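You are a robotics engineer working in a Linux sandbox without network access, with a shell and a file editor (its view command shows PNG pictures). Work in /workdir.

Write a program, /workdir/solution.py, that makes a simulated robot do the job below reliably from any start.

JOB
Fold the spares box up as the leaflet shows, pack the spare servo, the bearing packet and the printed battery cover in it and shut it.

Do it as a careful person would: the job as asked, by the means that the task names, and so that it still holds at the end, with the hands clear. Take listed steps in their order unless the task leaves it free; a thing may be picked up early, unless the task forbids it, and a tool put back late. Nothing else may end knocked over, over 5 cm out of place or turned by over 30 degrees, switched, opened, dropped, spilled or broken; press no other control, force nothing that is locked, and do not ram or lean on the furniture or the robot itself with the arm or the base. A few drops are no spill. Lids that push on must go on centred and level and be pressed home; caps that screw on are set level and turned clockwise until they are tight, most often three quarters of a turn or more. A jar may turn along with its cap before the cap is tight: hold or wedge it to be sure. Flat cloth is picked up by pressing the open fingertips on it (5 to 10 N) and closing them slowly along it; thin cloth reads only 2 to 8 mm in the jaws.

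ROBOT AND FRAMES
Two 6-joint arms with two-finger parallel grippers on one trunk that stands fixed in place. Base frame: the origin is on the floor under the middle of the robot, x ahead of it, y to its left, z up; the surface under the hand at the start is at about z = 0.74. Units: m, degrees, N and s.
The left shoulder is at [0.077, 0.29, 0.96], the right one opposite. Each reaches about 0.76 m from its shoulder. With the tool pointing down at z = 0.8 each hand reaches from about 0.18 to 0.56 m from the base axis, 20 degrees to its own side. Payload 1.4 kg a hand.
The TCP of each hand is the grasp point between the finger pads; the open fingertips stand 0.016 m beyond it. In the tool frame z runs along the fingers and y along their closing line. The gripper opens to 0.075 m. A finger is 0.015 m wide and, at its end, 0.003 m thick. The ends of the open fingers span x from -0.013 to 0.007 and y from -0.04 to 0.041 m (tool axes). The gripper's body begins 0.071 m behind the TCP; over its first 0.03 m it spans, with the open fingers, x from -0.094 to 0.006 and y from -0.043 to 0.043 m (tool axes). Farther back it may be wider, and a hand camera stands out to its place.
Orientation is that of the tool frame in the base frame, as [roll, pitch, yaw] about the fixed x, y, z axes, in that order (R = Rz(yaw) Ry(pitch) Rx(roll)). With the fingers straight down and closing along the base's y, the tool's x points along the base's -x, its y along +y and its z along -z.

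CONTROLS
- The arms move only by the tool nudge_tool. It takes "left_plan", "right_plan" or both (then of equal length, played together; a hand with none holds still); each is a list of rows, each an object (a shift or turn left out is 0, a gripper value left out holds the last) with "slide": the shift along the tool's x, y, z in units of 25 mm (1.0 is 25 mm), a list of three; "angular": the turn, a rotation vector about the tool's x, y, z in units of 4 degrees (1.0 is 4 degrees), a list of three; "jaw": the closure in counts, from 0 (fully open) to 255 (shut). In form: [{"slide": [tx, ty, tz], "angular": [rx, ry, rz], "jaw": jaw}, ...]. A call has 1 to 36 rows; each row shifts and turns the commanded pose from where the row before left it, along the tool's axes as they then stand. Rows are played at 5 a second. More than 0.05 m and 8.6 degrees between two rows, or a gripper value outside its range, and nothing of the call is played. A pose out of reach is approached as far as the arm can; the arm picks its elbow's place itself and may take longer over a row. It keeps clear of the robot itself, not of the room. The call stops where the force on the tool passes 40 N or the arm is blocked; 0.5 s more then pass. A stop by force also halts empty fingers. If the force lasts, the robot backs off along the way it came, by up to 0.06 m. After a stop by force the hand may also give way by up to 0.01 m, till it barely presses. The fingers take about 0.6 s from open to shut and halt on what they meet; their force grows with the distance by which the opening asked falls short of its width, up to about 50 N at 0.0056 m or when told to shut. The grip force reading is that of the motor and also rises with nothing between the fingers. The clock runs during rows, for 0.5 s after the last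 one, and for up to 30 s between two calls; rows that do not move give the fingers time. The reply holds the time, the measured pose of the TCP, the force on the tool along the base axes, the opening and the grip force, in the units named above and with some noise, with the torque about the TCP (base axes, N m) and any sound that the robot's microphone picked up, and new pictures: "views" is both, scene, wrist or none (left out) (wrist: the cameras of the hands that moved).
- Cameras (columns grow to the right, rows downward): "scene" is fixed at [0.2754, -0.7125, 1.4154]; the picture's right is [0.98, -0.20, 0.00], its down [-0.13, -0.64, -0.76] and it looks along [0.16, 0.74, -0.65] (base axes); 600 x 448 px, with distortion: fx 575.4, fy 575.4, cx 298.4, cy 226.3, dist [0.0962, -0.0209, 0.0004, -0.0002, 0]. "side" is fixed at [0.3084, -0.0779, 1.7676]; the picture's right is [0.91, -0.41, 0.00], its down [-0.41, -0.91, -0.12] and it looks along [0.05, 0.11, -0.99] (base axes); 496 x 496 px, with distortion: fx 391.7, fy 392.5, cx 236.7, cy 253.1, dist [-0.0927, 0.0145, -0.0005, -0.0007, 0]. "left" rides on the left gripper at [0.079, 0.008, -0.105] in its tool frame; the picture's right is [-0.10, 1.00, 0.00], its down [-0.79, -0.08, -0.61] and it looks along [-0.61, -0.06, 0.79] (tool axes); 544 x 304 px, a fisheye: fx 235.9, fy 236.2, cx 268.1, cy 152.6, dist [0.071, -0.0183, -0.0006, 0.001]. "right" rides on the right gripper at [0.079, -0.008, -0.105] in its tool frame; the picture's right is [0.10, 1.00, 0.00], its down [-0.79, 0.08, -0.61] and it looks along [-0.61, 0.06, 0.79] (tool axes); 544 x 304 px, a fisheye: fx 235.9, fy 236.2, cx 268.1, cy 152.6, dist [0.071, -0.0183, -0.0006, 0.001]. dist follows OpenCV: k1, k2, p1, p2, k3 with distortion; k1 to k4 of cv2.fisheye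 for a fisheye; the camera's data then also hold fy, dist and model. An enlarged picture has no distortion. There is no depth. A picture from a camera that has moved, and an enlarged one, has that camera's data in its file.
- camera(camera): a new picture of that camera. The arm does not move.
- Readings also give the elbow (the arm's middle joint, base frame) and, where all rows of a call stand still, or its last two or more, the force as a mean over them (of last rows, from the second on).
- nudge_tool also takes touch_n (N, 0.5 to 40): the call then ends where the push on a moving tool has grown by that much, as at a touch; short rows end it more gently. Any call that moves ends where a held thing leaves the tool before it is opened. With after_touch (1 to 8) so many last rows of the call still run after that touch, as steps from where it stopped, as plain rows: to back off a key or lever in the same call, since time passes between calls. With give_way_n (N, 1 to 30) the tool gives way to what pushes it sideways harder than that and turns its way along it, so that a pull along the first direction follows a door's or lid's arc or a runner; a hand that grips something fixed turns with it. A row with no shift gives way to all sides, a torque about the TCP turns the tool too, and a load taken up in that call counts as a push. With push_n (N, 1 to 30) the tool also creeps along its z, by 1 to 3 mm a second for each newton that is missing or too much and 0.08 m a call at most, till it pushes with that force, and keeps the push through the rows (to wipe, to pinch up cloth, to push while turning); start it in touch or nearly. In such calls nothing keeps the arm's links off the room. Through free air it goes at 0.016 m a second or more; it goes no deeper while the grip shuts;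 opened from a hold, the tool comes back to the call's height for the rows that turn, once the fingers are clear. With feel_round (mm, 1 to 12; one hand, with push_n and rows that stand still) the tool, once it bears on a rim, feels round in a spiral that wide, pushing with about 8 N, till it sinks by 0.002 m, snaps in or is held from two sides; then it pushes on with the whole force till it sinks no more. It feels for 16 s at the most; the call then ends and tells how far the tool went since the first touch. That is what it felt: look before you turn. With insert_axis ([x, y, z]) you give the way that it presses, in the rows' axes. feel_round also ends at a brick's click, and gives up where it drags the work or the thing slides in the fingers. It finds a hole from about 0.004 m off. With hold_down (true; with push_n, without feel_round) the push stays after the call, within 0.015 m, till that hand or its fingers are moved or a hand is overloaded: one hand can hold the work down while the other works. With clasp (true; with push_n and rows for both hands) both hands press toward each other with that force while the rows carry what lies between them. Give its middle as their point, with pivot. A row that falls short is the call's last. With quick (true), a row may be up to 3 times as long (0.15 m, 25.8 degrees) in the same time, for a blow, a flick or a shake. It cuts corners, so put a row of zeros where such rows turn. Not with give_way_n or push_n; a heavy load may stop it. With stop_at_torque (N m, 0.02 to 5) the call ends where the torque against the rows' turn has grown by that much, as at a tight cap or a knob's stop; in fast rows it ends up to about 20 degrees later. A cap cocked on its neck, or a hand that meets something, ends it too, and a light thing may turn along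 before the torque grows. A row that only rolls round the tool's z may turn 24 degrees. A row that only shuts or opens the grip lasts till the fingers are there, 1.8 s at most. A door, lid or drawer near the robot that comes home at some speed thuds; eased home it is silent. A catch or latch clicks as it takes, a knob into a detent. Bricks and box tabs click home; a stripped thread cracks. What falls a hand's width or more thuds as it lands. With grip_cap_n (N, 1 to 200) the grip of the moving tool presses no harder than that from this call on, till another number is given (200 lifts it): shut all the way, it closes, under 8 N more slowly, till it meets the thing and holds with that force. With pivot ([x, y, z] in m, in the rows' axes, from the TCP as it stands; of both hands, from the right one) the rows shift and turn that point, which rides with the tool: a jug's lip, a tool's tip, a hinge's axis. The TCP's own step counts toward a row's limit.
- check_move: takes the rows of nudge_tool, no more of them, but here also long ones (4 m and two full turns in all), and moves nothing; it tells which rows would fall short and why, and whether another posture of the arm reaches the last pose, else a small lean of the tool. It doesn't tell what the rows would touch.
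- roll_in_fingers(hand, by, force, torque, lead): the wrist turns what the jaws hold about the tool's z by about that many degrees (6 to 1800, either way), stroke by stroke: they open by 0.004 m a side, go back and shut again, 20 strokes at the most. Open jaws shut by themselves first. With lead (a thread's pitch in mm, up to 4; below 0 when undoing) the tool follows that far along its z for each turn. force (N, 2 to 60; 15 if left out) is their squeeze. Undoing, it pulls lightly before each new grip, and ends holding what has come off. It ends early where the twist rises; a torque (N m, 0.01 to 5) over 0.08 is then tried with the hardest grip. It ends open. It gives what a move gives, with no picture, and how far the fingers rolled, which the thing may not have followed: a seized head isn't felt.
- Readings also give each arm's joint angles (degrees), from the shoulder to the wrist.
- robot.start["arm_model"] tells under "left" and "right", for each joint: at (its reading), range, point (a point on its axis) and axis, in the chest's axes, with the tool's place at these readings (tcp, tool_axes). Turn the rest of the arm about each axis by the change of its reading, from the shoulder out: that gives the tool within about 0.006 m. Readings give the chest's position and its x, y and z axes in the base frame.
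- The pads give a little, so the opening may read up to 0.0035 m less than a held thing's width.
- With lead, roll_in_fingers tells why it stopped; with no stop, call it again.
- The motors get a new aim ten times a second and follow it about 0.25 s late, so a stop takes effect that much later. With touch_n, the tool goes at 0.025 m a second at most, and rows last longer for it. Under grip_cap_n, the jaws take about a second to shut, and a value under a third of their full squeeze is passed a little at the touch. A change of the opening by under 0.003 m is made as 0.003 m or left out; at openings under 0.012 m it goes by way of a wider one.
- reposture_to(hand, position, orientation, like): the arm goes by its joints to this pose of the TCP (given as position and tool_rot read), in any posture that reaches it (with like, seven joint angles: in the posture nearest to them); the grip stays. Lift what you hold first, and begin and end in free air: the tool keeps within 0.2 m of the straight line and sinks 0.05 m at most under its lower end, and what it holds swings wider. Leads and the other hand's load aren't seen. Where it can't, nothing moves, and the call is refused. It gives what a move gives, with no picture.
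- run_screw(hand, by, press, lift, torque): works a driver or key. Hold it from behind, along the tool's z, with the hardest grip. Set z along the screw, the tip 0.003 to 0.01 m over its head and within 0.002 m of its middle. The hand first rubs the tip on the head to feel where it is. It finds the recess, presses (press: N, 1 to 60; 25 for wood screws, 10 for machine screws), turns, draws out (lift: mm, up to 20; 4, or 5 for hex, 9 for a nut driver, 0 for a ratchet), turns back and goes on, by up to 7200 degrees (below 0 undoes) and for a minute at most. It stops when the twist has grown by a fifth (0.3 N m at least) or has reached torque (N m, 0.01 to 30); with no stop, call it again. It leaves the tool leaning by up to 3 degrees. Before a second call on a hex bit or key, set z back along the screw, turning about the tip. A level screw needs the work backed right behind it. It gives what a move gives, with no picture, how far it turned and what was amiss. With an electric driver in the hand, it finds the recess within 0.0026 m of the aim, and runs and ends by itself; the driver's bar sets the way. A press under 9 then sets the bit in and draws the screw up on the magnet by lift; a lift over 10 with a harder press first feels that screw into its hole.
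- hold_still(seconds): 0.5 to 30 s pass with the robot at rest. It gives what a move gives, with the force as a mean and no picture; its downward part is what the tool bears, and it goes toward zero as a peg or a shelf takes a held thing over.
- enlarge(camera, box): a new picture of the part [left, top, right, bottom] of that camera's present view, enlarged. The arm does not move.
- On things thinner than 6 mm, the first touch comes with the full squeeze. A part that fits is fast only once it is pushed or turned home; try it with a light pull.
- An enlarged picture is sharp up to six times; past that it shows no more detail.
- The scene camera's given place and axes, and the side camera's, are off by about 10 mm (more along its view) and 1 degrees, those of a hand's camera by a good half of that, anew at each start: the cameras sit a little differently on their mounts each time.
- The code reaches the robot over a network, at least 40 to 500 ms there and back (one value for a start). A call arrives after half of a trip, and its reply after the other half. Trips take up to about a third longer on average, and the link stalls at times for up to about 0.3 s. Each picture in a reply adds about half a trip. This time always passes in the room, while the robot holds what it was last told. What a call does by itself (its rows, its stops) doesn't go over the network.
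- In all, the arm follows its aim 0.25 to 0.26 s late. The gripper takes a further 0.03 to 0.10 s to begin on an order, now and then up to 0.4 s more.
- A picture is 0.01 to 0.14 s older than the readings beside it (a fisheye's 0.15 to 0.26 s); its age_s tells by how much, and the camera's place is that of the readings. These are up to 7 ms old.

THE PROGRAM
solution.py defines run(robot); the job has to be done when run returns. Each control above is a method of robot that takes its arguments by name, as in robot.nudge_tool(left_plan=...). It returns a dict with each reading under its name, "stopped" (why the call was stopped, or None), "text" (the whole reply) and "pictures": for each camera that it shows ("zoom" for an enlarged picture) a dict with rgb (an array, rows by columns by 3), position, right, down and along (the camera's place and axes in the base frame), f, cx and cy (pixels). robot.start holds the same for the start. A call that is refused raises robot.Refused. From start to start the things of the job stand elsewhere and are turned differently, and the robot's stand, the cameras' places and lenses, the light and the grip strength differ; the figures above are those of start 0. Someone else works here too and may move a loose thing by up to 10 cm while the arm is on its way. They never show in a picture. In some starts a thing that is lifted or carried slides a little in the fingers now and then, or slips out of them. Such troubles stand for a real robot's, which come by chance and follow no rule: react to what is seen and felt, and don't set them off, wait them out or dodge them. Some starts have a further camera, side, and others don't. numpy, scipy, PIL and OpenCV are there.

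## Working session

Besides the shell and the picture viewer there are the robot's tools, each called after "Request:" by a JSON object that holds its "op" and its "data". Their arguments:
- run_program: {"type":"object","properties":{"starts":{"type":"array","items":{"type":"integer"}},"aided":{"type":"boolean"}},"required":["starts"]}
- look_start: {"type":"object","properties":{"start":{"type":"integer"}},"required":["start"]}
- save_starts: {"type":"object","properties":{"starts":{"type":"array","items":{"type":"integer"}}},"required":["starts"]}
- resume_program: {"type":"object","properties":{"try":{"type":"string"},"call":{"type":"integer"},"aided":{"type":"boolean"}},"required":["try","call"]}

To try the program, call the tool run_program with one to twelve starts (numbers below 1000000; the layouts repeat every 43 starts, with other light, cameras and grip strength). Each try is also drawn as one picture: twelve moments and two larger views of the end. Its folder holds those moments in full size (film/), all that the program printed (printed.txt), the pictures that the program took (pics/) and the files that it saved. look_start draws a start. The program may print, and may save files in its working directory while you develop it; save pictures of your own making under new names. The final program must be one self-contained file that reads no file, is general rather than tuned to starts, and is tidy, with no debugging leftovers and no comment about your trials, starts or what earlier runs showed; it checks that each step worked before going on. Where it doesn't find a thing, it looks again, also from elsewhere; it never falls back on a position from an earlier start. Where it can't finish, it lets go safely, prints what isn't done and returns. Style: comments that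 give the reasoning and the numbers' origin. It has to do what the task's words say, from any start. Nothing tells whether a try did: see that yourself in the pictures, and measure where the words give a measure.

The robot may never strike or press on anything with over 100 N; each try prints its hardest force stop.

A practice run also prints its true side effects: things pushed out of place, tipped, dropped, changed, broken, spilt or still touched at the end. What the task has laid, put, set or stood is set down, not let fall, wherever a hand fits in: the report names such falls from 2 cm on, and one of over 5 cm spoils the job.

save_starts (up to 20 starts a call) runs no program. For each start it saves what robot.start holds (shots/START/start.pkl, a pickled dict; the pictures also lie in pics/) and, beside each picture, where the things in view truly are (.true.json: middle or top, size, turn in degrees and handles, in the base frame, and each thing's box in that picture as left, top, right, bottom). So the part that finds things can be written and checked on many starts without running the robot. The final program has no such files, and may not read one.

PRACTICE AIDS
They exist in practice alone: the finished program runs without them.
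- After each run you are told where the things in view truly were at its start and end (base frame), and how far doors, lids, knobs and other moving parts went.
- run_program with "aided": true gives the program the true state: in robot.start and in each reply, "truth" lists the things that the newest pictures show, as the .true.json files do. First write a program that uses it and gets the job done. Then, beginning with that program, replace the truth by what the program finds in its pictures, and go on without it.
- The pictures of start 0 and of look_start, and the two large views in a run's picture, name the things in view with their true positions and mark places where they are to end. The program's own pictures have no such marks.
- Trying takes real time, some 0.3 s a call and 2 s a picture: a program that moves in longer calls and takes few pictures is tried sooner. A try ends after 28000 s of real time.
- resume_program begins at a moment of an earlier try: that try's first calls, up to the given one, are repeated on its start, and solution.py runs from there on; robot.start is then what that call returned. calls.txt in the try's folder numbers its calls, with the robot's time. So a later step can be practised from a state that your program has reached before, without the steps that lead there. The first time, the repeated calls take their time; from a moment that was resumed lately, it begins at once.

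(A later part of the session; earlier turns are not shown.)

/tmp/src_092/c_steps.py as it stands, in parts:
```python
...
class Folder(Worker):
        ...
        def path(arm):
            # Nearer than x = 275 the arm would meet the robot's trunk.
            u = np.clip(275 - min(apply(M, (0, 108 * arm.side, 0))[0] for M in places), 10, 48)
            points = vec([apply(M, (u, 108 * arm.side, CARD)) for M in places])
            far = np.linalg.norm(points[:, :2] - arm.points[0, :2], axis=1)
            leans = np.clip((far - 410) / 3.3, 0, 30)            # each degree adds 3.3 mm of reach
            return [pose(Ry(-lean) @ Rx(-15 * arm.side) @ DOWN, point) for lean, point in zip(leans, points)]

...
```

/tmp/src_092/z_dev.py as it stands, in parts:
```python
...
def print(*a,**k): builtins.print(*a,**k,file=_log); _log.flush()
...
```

```bash
cd /workdir && cmp solution.py /tmp/final_093.py && echo same && wc -l solution.py && ls -d runs/093* && ls runs/093_start313453 runs/093_start313453/film && ls runs/093_start313453/pics | tail -30 && cat runs/093_start313453/printed.txt | tail
```

```text
same
1850 solution.py
runs/093_start233456
runs/093_start258721
runs/093_start313453
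runs/093_start383169
runs/093_start398185
runs/093_start399070
runs/093_start406616
runs/093_start51744
runs/093_start646977
runs/093_start73734
runs/093_start803995
runs/093_start831909
runs/093_start313453:
calls.txt
film
film.png
pics
printed.txt
solution.py

runs/093_start313453/film:
00_0s.png
01_38s.png
02_87s.png
03_126s.png
04_181s.png
05_260s.png
06_327s.png
07_463s.png
08_637s.png
09_790s.png
10_926s.png
11_1067s.png
377_right.json
377_right.png
379_left.json
379_left.png
379_right.json
379_right.png
383_left.json
383_left.png
396_left.json
396_left.png
399_left.json
399_left.png
399_right.json
399_right.png
403_left.json
403_left.png
417_left.json
417_left.png
419_left.json
419_left.png
419_right.json
419_right.png
430_left.json
430_left.png
445_left.json
445_left.png
450_left.json
450_left.png
450_right.json
450_right.png
The box is folded, packed and shut.
```

```bash
cd /workdir && for d in runs/093_start*; do echo $d $(ls $d/pics | grep -E 'scene|side|zoom' | grep png | tail -12 | tr '\n' ' '); done; tail -60 runs/093_start313453/calls.txt | cut -c1-160
```

```text
runs/093_start233456 000_scene.png 000_side.png
runs/093_start258721 000_scene.png 000_side.png
runs/093_start313453 000_scene.png 000_side.png
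runs/093_start383169 000_scene.png 000_side.png
runs/093_start398185 000_scene.png 000_side.png
runs/093_start399070 000_scene.png 000_side.png
runs/093_start406616 000_scene.png 000_side.png
runs/093_start51744 000_scene.png 000_side.png
runs/093_start646977 000_scene.png 000_side.png
runs/093_start73734 000_scene.png 000_side.png
runs/093_start803995 000_scene.png 000_side.png
runs/093_start831909 000_scene.png 000_side.png
337 909.6 s nudge_tool
338 912.3 s nudge_tool
339 914.1 s nudge_tool
340 915.9 s nudge_tool
341 918.4 s nudge_tool
342 919.4 s nudge_tool
343 919.7 s check_move
344 922.6 s nudge_tool
345 925.7 s nudge_tool
346 928.8 s nudge_tool
347 932.1 s nudge_tool
348 933.4 s nudge_tool
349 933.7 s check_move
350 936.6 s nudge_tool
351 937.2 s check_move
352 940.9 s nudge_tool
353 943.2 s nudge_tool
354 946.3 s nudge_tool
355 948.8 s nudge_tool
356 952.1 s nudge_tool
357 954.7 s nudge_tool
358 956.6 s nudge_tool
359 958.2 s nudge_tool
360 960.6 s nudge_tool
361 961.6 s nudge_tool
362 962.0 s check_move
363 962.3 s check_move
364 965.1 s nudge_tool
365 968.3 s nudge_tool
366 971.4 s nudge_tool
367 974.7 s nudge_tool
368 980.1 s nudge_tool
369 981.8 s nudge_tool
370 986.7 s nudge_tool
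371 988.8 s nudge_tool
372 995.5 s nudge_tool
373 1001.2 s nudge_tool
374 1004.9 s nudge_tool
375 1006.1 s nudge_tool
376 1010.6 s nudge_tool
377 1016.2 s nudge_tool
378 1018.5 s nudge_tool
379 1020.6 s nudge_tool
380 1023.3 s nudge_tool
381 1025.3 s nudge_tool
382 1027.0 s nudge_tool
383 1028.9 s nudge_tool
384 1030.6 s nudge_tool
385 1032.4 s nudge_tool
386 1034.7 s nudge_tool
387 1037.8 s nudge_tool
388 1040.4 s nudge_tool
389 1043.3 s nudge_tool
390 1048.0 s nudge_tool
391 1052.4 s nudge_tool
392 1055.6 s nudge_tool
393 1057.0 s nudge_tool
394 1059.5 s nudge_tool
395 1062.6 s nudge_tool
396 1067.1 s nudge_tool
```

```bash
cd /workdir && python3 - <<'E'
import glob,cv2,numpy as np
ds=sorted(glob.glob('runs/093_start*'))
tiles=[]
for d in ds:
    f=sorted(glob.glob(d+'/film/*.png'))[-1]
    im=cv2.imread(f)
    im=cv2.resize(im,(480,int(480*im.shape[0]/im.shape[1])))
    cv2.putText(im,d.split('start')[1],(5,20),cv2.FONT_HERSHEY_SIMPLEX,0.7,(0,0,255),2)
    tiles.append(im)
h=max(t.shape[0] for t in tiles)
tiles=[cv2.copyMakeBorder(t,0,h-t.shape[0],0,0,cv2.BORDER_CONSTANT) for t in tiles]
m=np.vstack([np.hstack(tiles[i:i+4]) for i in range(0,12,4)])
cv2.imwrite('/tmp/m093_end.png',m);print(m.shape)
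E
```

```text
(900, 1920, 3)
```

View /tmp/m093_end.png

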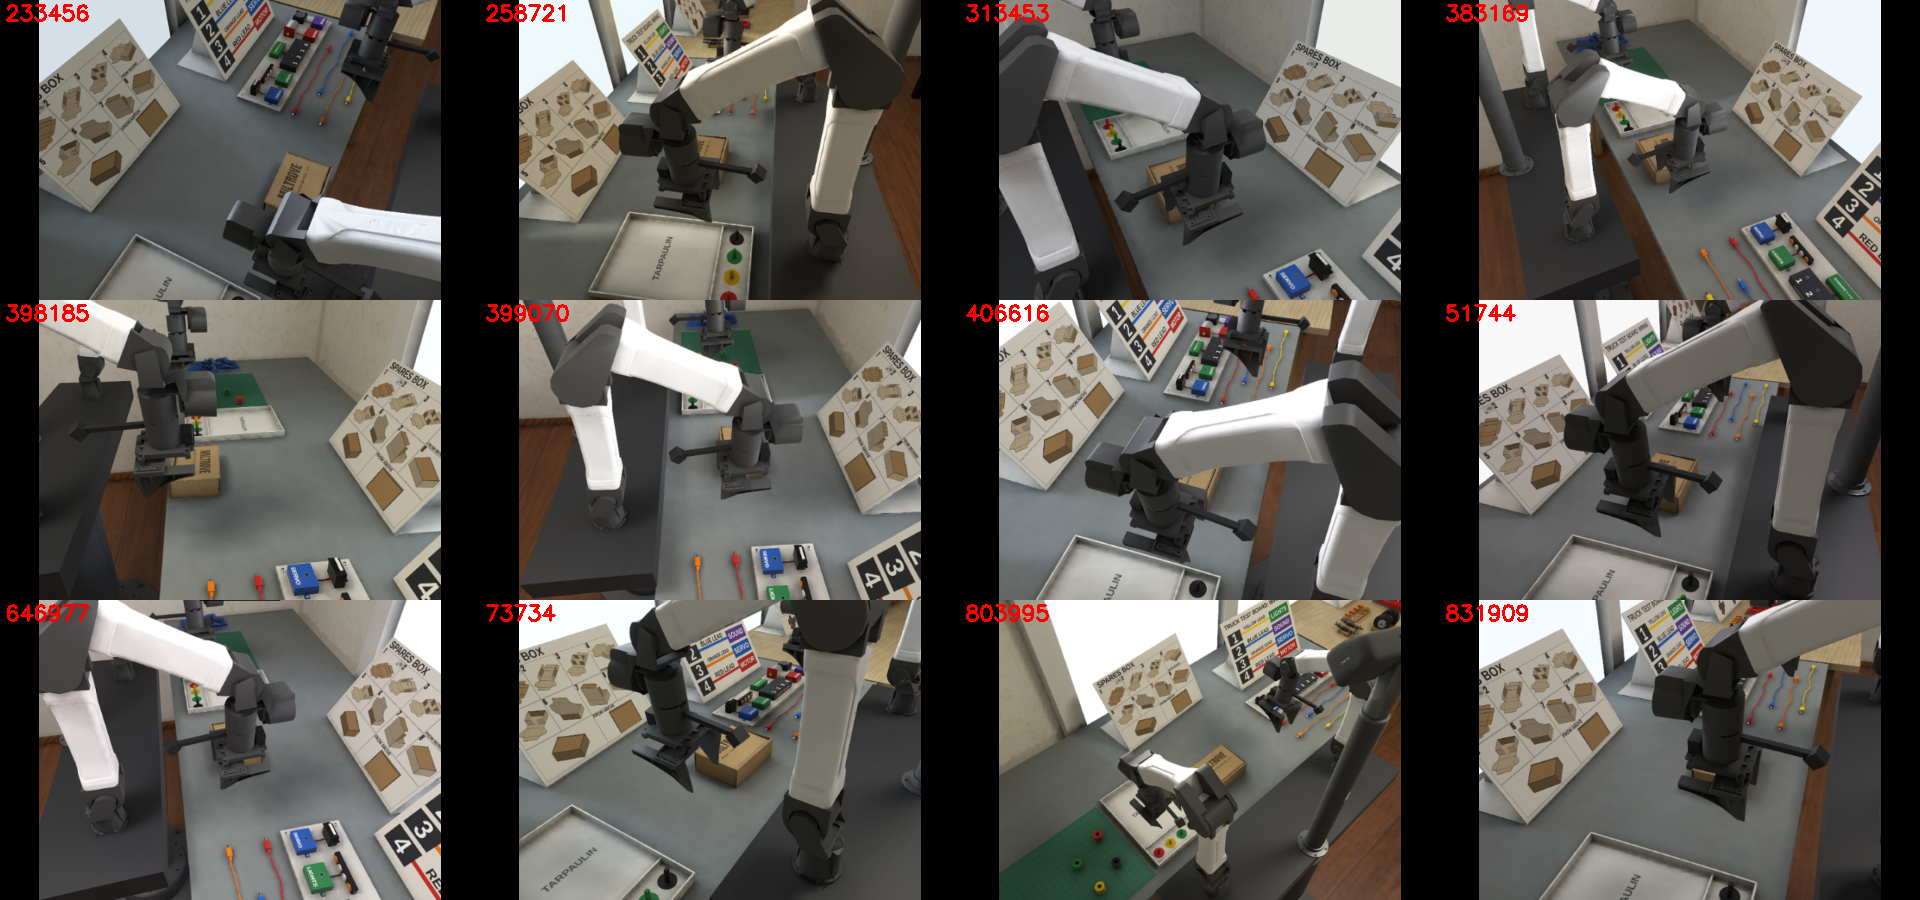

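```bash
cd /workdir && for s in 313453 399070 646977; do echo $s; ls runs/093_start$s/pics | grep png | tail -40 | tr '\n' ' '; echo; done
```

```text
313453
185_left.png 185_right.png 208_left.png 208_right.png 232_left.png 232_right.png 240_left.png 240_right.png 250_left.png 250_right.png 275_left.png 275_right.png 284_left.png 284_right.png 308_left.png 308_right.png 325_left.png 325_right.png 341_left.png 341_right.png 349_left.png 349_right.png 359_left.png 359_right.png 363_right.png 377_right.png 379_left.png 379_right.png 383_left.png 396_left.png 399_left.png 399_right.png 403_left.png 417_left.png 419_left.png 419_right.png 430_left.png 445_left.png 450_left.png 450_right.png 
399070
203_left.png 203_right.png 212_left.png 212_right.png 236_left.png 236_right.png 259_left.png 259_right.png 269_left.png 269_right.png 293_left.png 293_right.png 302_left.png 302_right.png 326_left.png 326_right.png 343_left.png 343_right.png 359_left.png 359_right.png 367_left.png 367_right.png 377_left.png 377_right.png 381_right.png 396_right.png 398_left.png 398_right.png 402_left.png 415_left.png 418_left.png 418_right.png 422_left.png 435_right.png 438_left.png 438_right.png 448_left.png 463_left.png 468_left.png 468_right.png 
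646977
252_left.png 252_right.png 275_left.png 275_right.png 285_left.png 285_right.png 310_left.png 310_right.png 316_left.png 340_left.png 342_left.png 342_right.png 350_left.png 350_right.png 375_left.png 375_right.png 396_left.png 396_right.png 412_left.png 412_right.png 420_left.png 420_right.png 430_left.png 430_right.png 434_right.png 447_right.png 450_left.png 450_right.png 454_left.png 468_left.png 470_left.png 470_right.png 474_left.png 488_right.png 490_left.png 490_right.png 501_left.png 515_left.png 520_left.png 520_right.png 
```

```bash
cd /workdir && python3 - <<'E'
import glob,cv2,numpy as np,os,collections
ds=sorted(glob.glob('runs/093_start*'))
def pairs(d):
    g=collections.defaultdict(list)
    for f in glob.glob(d+'/pics/*.png'):
        n,c=os.path.basename(f)[:-4].split('_',1)
        g[int(n)].append(c)
    return g
# final pair of every try
tiles=[]
for d in ds:
    g=pairs(d); n=max(g)
    row=[]
    for c in ('left','right'):
        p=f'{d}/pics/{n:03d}_{c}.png'
        im=cv2.imread(p) if os.path.exists(p) else np.zeros((304,544,3),np.uint8)
        im=cv2.resize(im,(480,268))
        cv2.putText(im,d.split('start')[1]+' '+c,(5,20),cv2.FONT_HERSHEY_SIMPLEX,0.6,(0,0,255),2)
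        row.append(im)
    tiles.append(np.hstack(row))
m=np.vstack([np.hstack(tiles[i:i+2]) for i in range(0,12,2)])
cv2.imwrite('/tmp/m093_last.png',m)
# the three with no packet in the end report: pictures round the end of packing
for s in ('313453','399070','646977'):
    d='runs/093_start'+s
    fs=sorted(glob.glob(d+'/pics/*.png'))[-36:-12]
    t=[]
    for f in fs:
        im=cv2.resize(cv2.imread(f),(480,268))
        cv2.putText(im,os.path.basename(f),(5,20),cv2.FONT_HERSHEY_SIMPLEX,0.6,(0,0,255),2)
        t.append(im)
    cv2.imwrite(f'/tmp/m093_{s}.png',np.vstack([np.hstack(t[i:i+4]) for i in range(0,24,4)]))
E
```

```text
(no output)
```

View /tmp/m093_last.png

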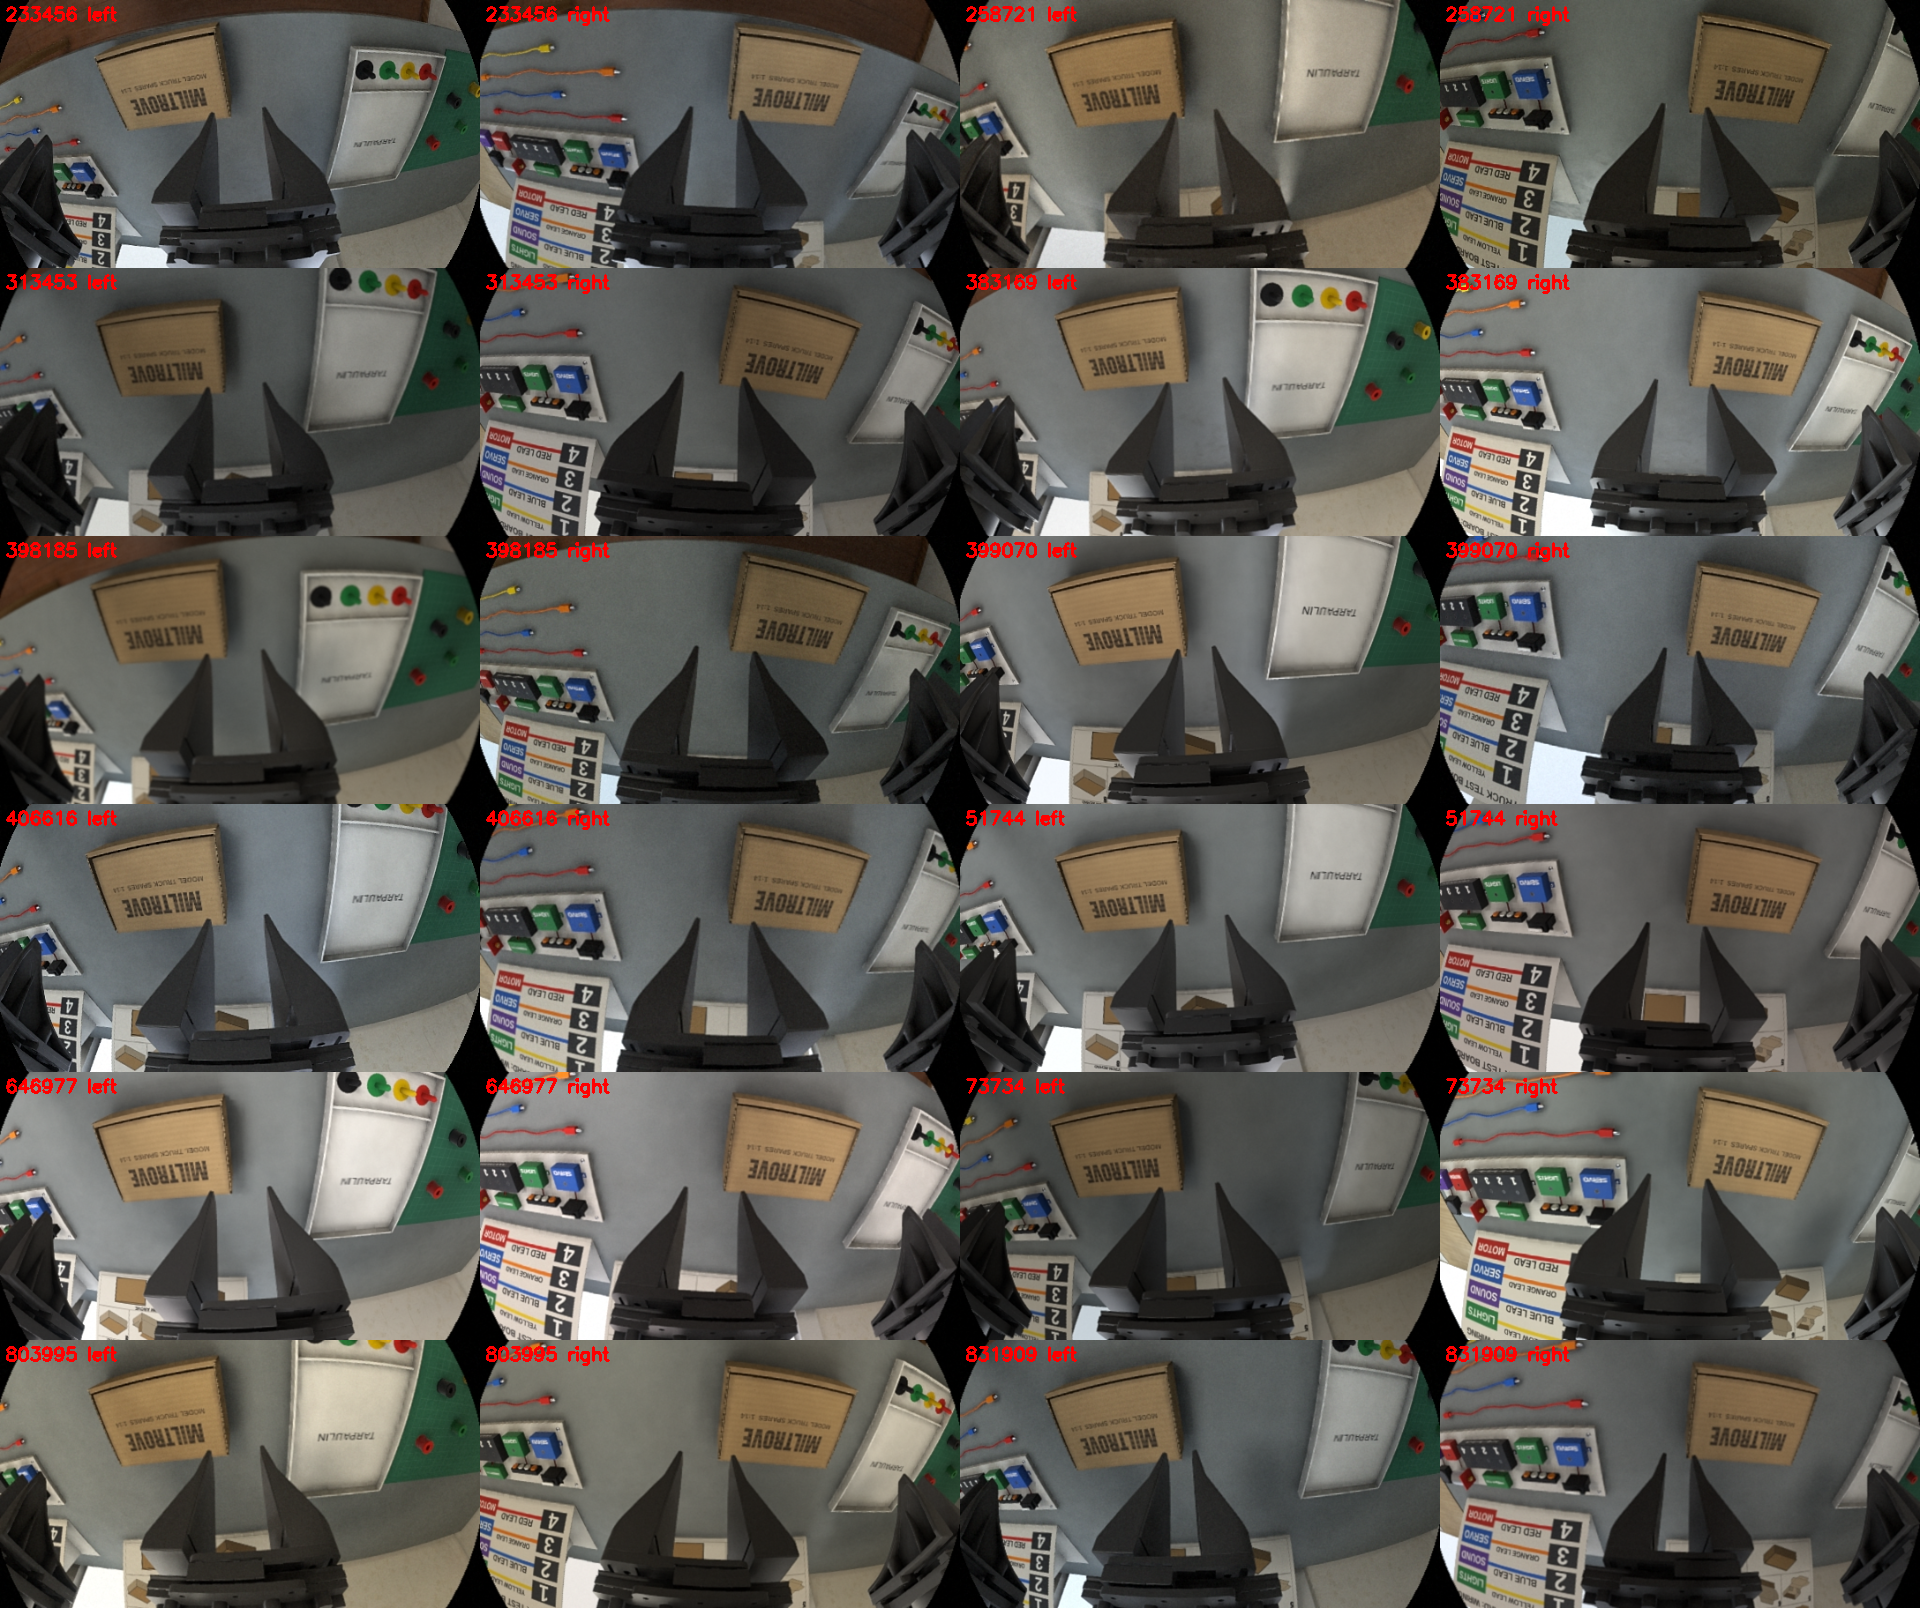

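View /tmp/m093_313453.png

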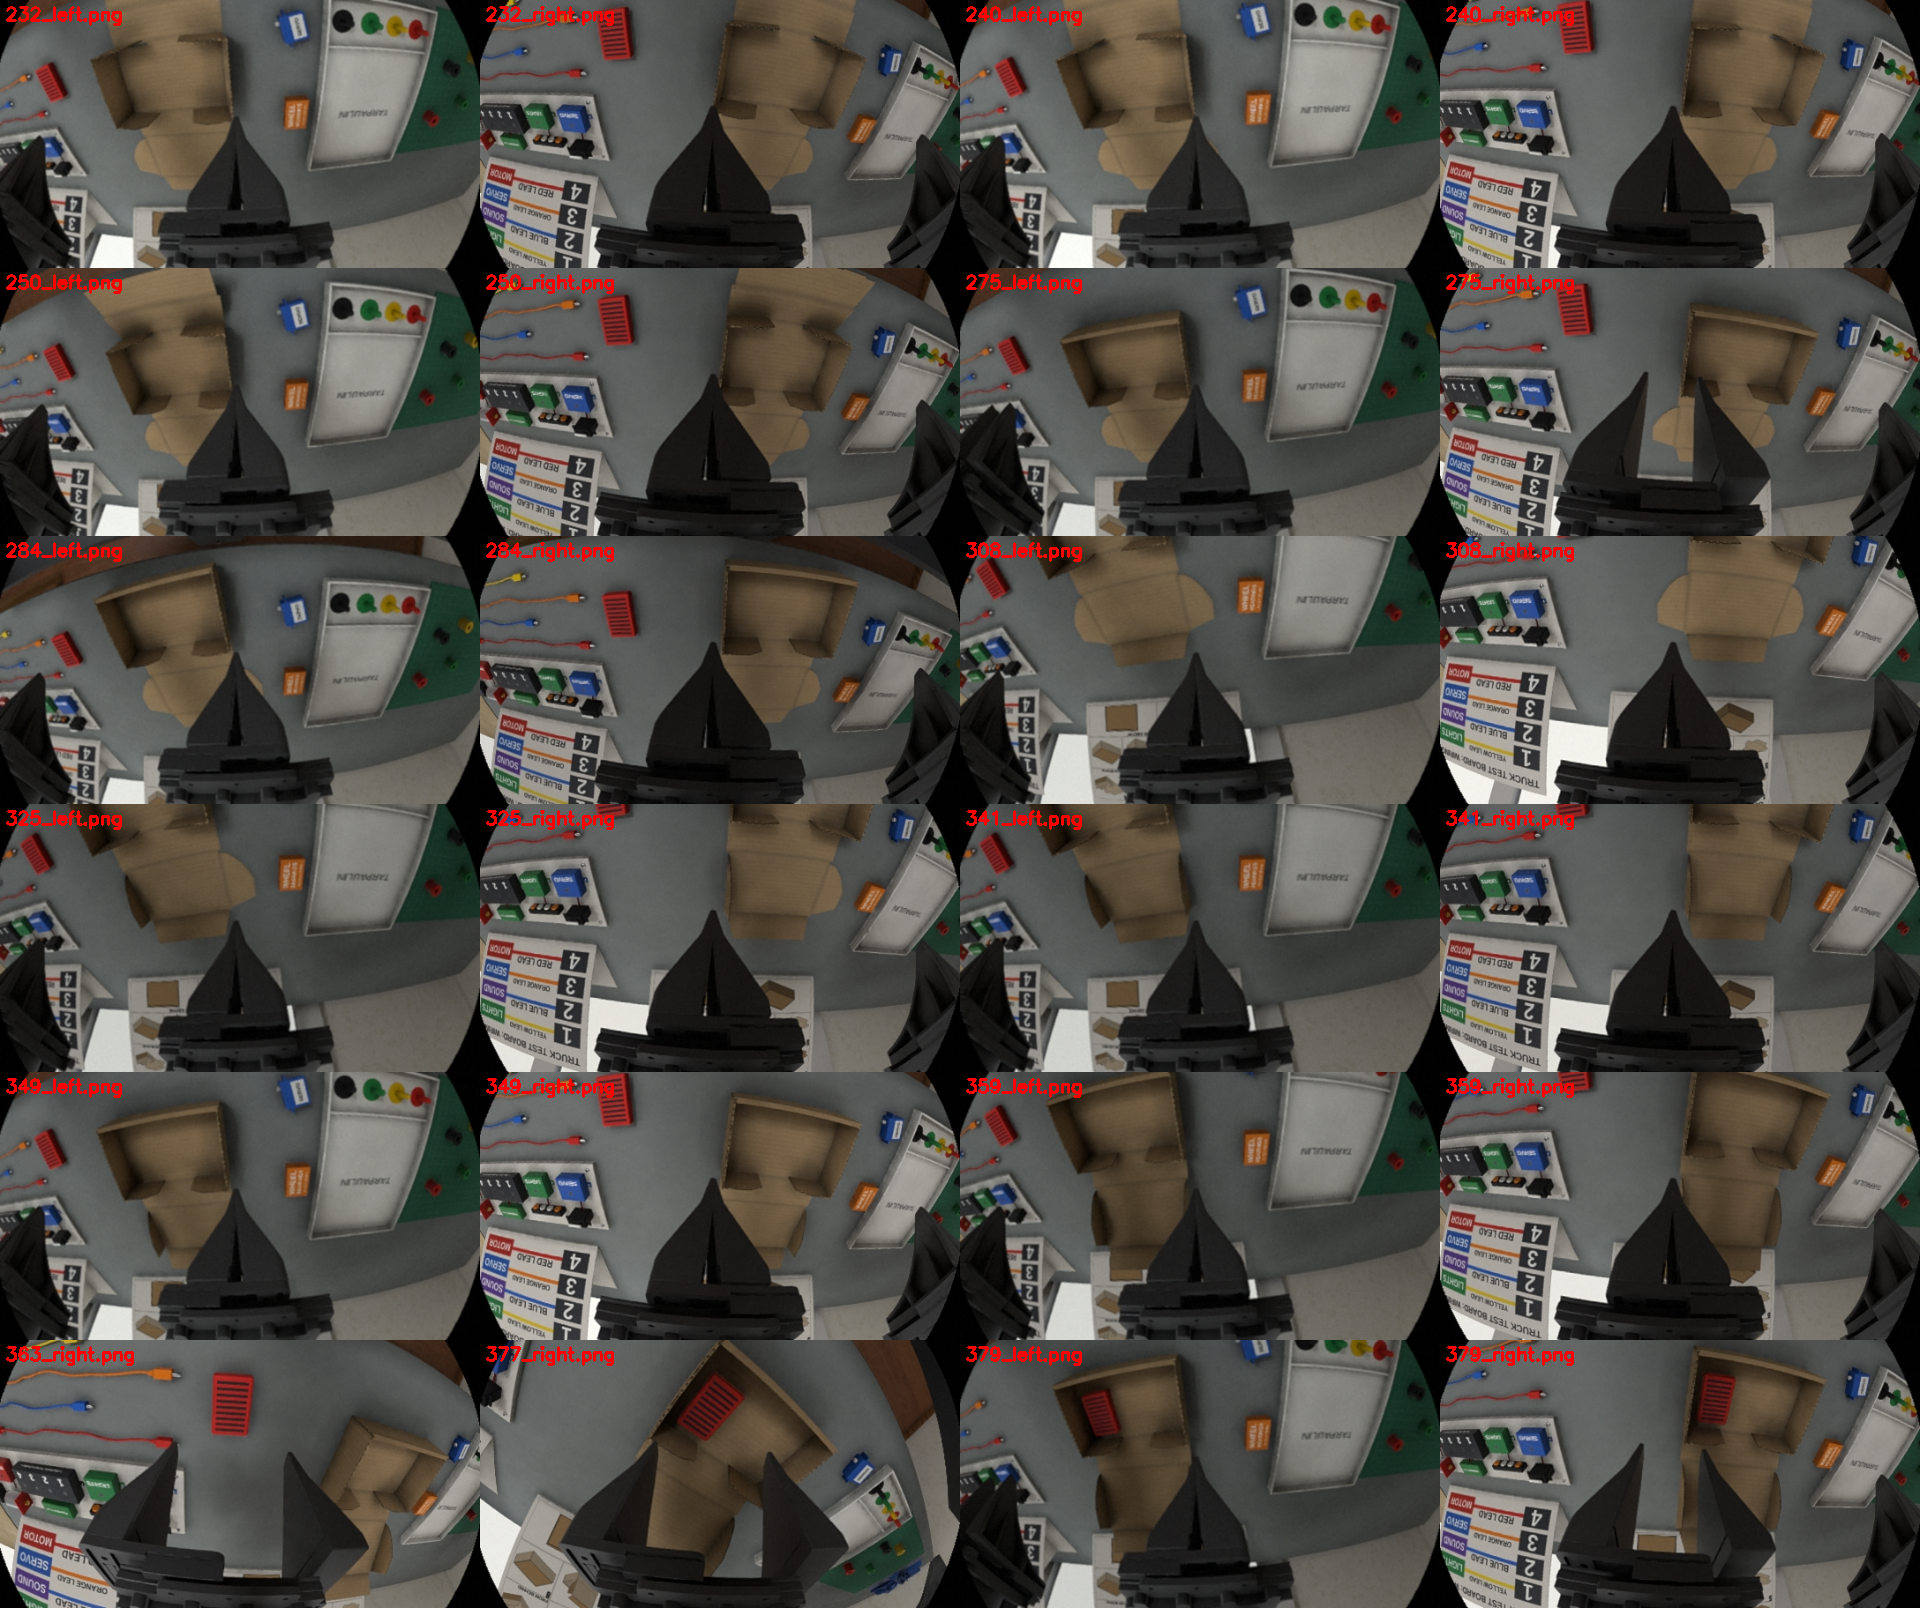

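```bash
cd /workdir && python3 - <<'E'
import glob,cv2,numpy as np,os,collections
ds=sorted(glob.glob('runs/093_start*'))
tiles=[]
for d in ds:
    g=collections.defaultdict(list)
    for f in glob.glob(d+'/pics/*.png'):
        n,c=os.path.basename(f)[:-4].split('_',1)
        g[int(n)].append(c)
    both=sorted(n for n in g if 'left' in g[n] and 'right' in g[n])
    n=both[-2]
    print(d,both[-4:],sorted(g)[-8:])
    row=[]
    for c in ('left','right'):
        im=cv2.resize(cv2.imread(f'{d}/pics/{n:03d}_{c}.png'),(480,268))
        cv2.putText(im,f"{d.split('start')[1]} {n} {c}",(5,260),cv2.FONT_HERSHEY_SIMPLEX,0.6,(0,0,255),2)
        row.append(im)
    tiles.append(np.hstack(row))
cv2.imwrite('/tmp/m093_packed.png',np.vstack([np.hstack(tiles[i:i+2]) for i in range(0,12,2)]))
E
grep -nE "truth|open\(|imwrite|pickle|start ?[0-9]|trial|earlier run" solution.py | head
```

```text
runs/093_start233456 [435, 470, 492, 526] [467, 470, 476, 490, 492, 502, 519, 526]
runs/093_start258721 [425, 446, 468, 499] [444, 446, 452, 466, 468, 479, 494, 499]
runs/093_start313453 [379, 399, 419, 450] [396, 399, 403, 417, 419, 430, 445, 450]
runs/093_start383169 [444, 464, 484, 515] [462, 464, 469, 482, 484, 495, 510, 515]
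runs/093_start398185 [465, 484, 504, 535] [482, 484, 489, 502, 504, 515, 530, 535]
runs/093_start399070 [398, 418, 438, 468] [415, 418, 422, 435, 438, 448, 463, 468]
runs/093_start406616 [421, 441, 461, 492] [439, 441, 445, 459, 461, 472, 486, 492]
runs/093_start51744 [377, 397, 418, 449] [395, 397, 401, 416, 418, 429, 444, 449]
runs/093_start646977 [450, 470, 490, 520] [468, 470, 474, 488, 490, 501, 515, 520]
runs/093_start73734 [454, 474, 495, 525] [472, 474, 478, 492, 495, 505, 520, 525]
runs/093_start803995 [468, 488, 508, 538] [486, 488, 492, 506, 508, 518, 533, 538]
runs/093_start831909 [389, 409, 429, 459] [407, 409, 413, 427, 429, 439, 454, 459]
909:                    trial = {**state, name: state[name] + sign * step * units.get(name, 1.5)}
910:                    value = score(trial)
912:                        state, top, moved = trial, value, True
```

View /tmp/m093_packed.png

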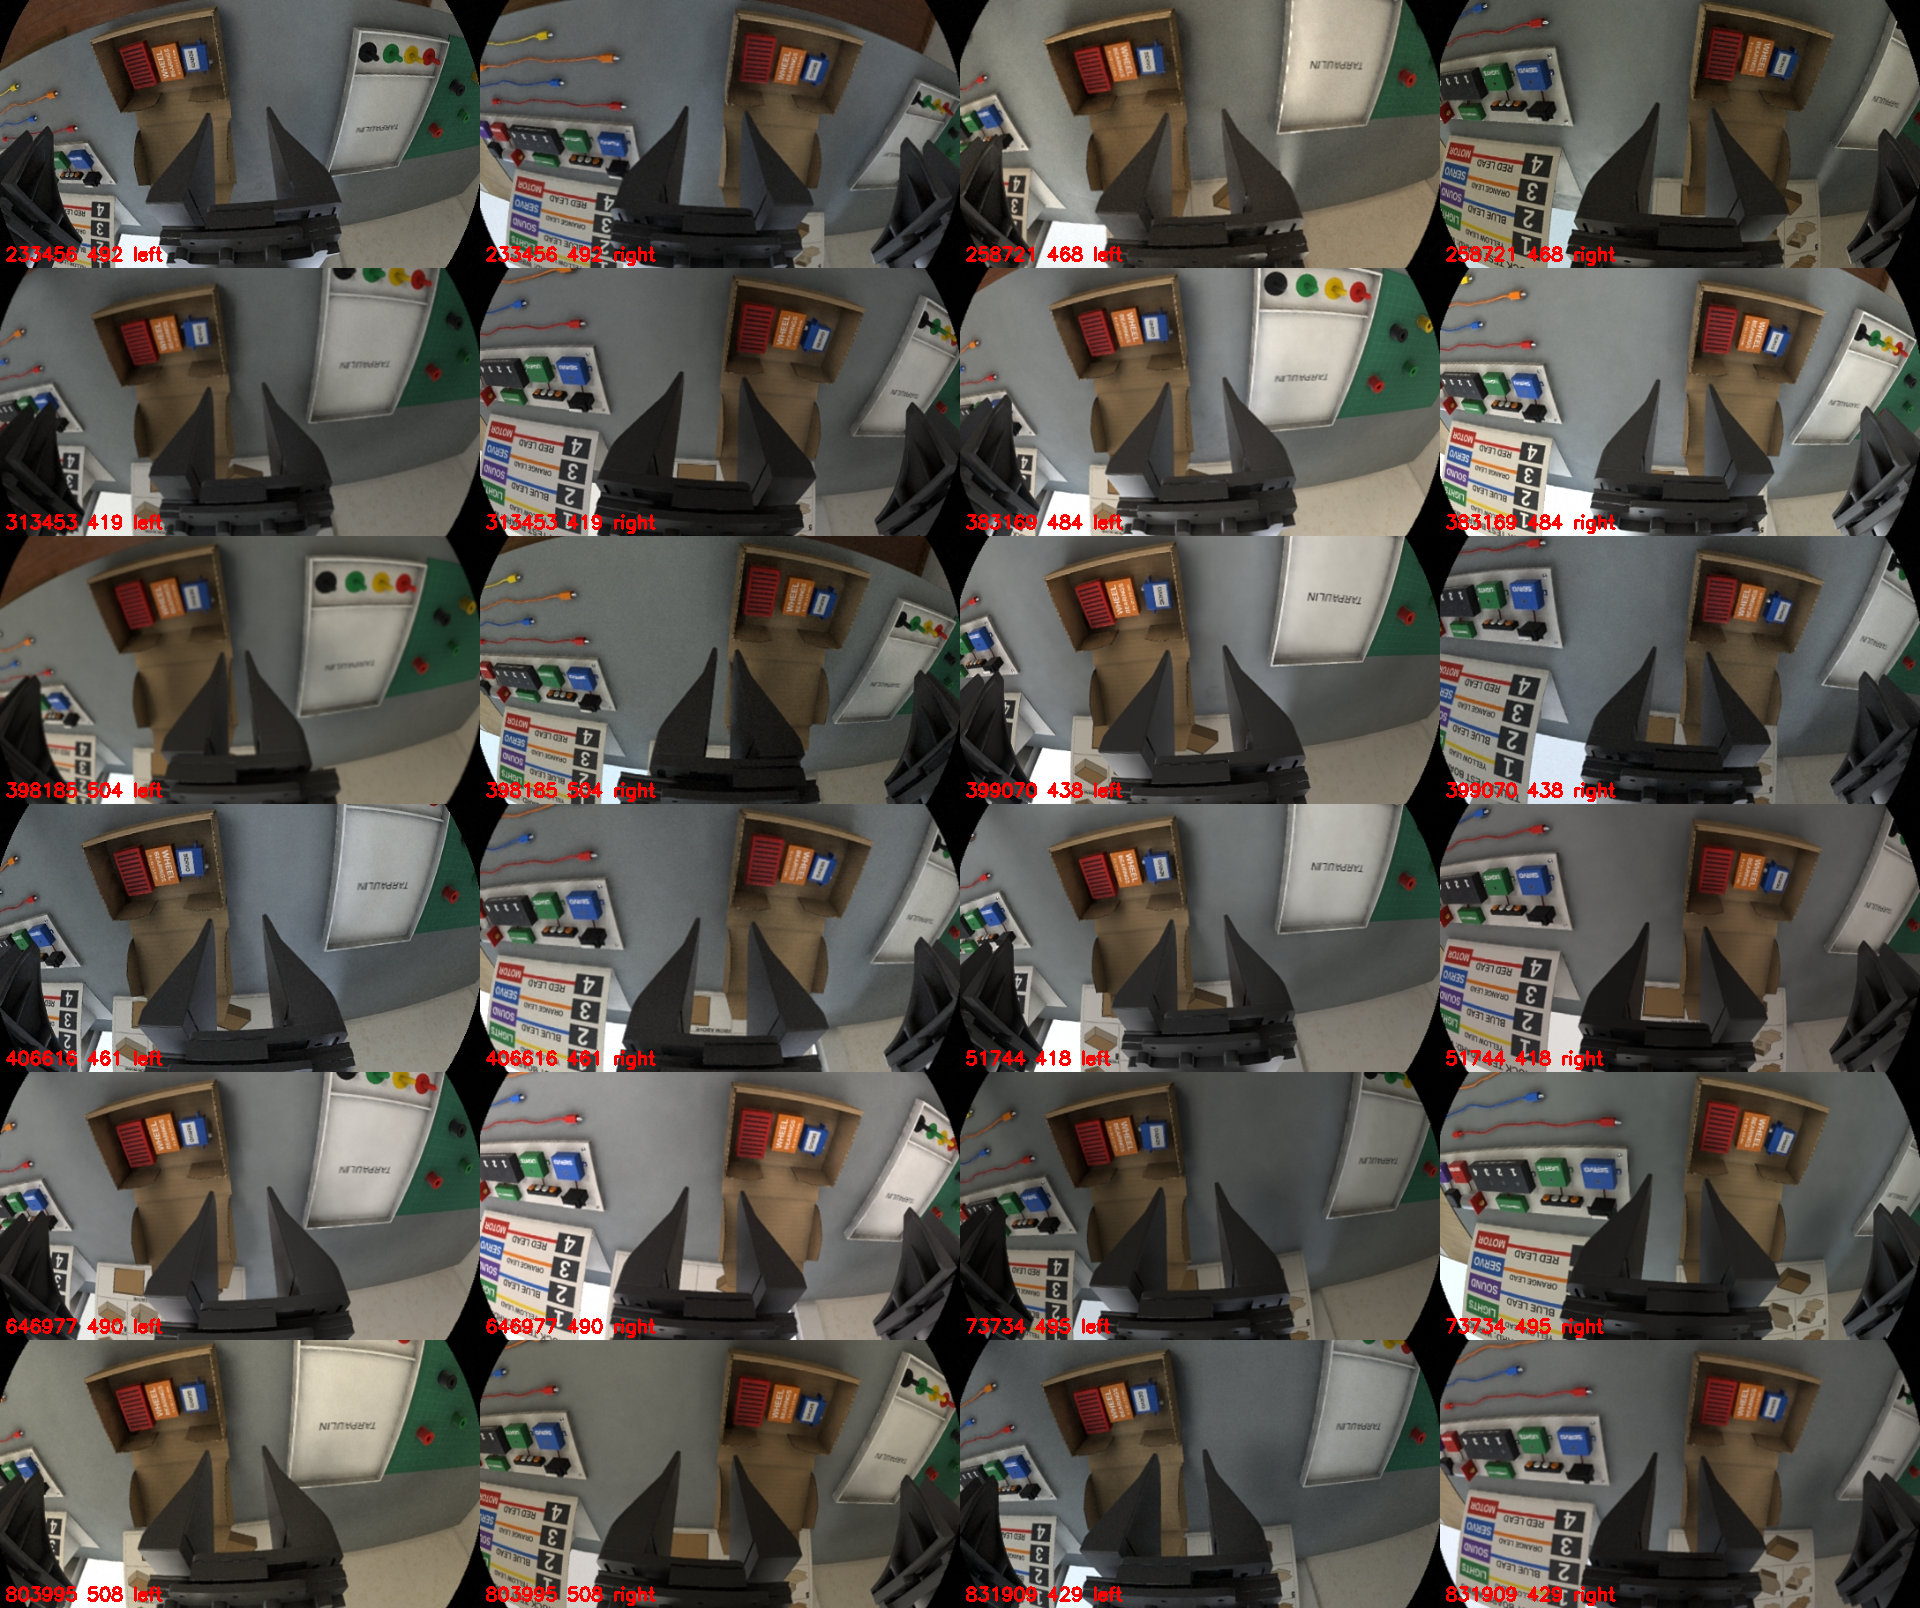

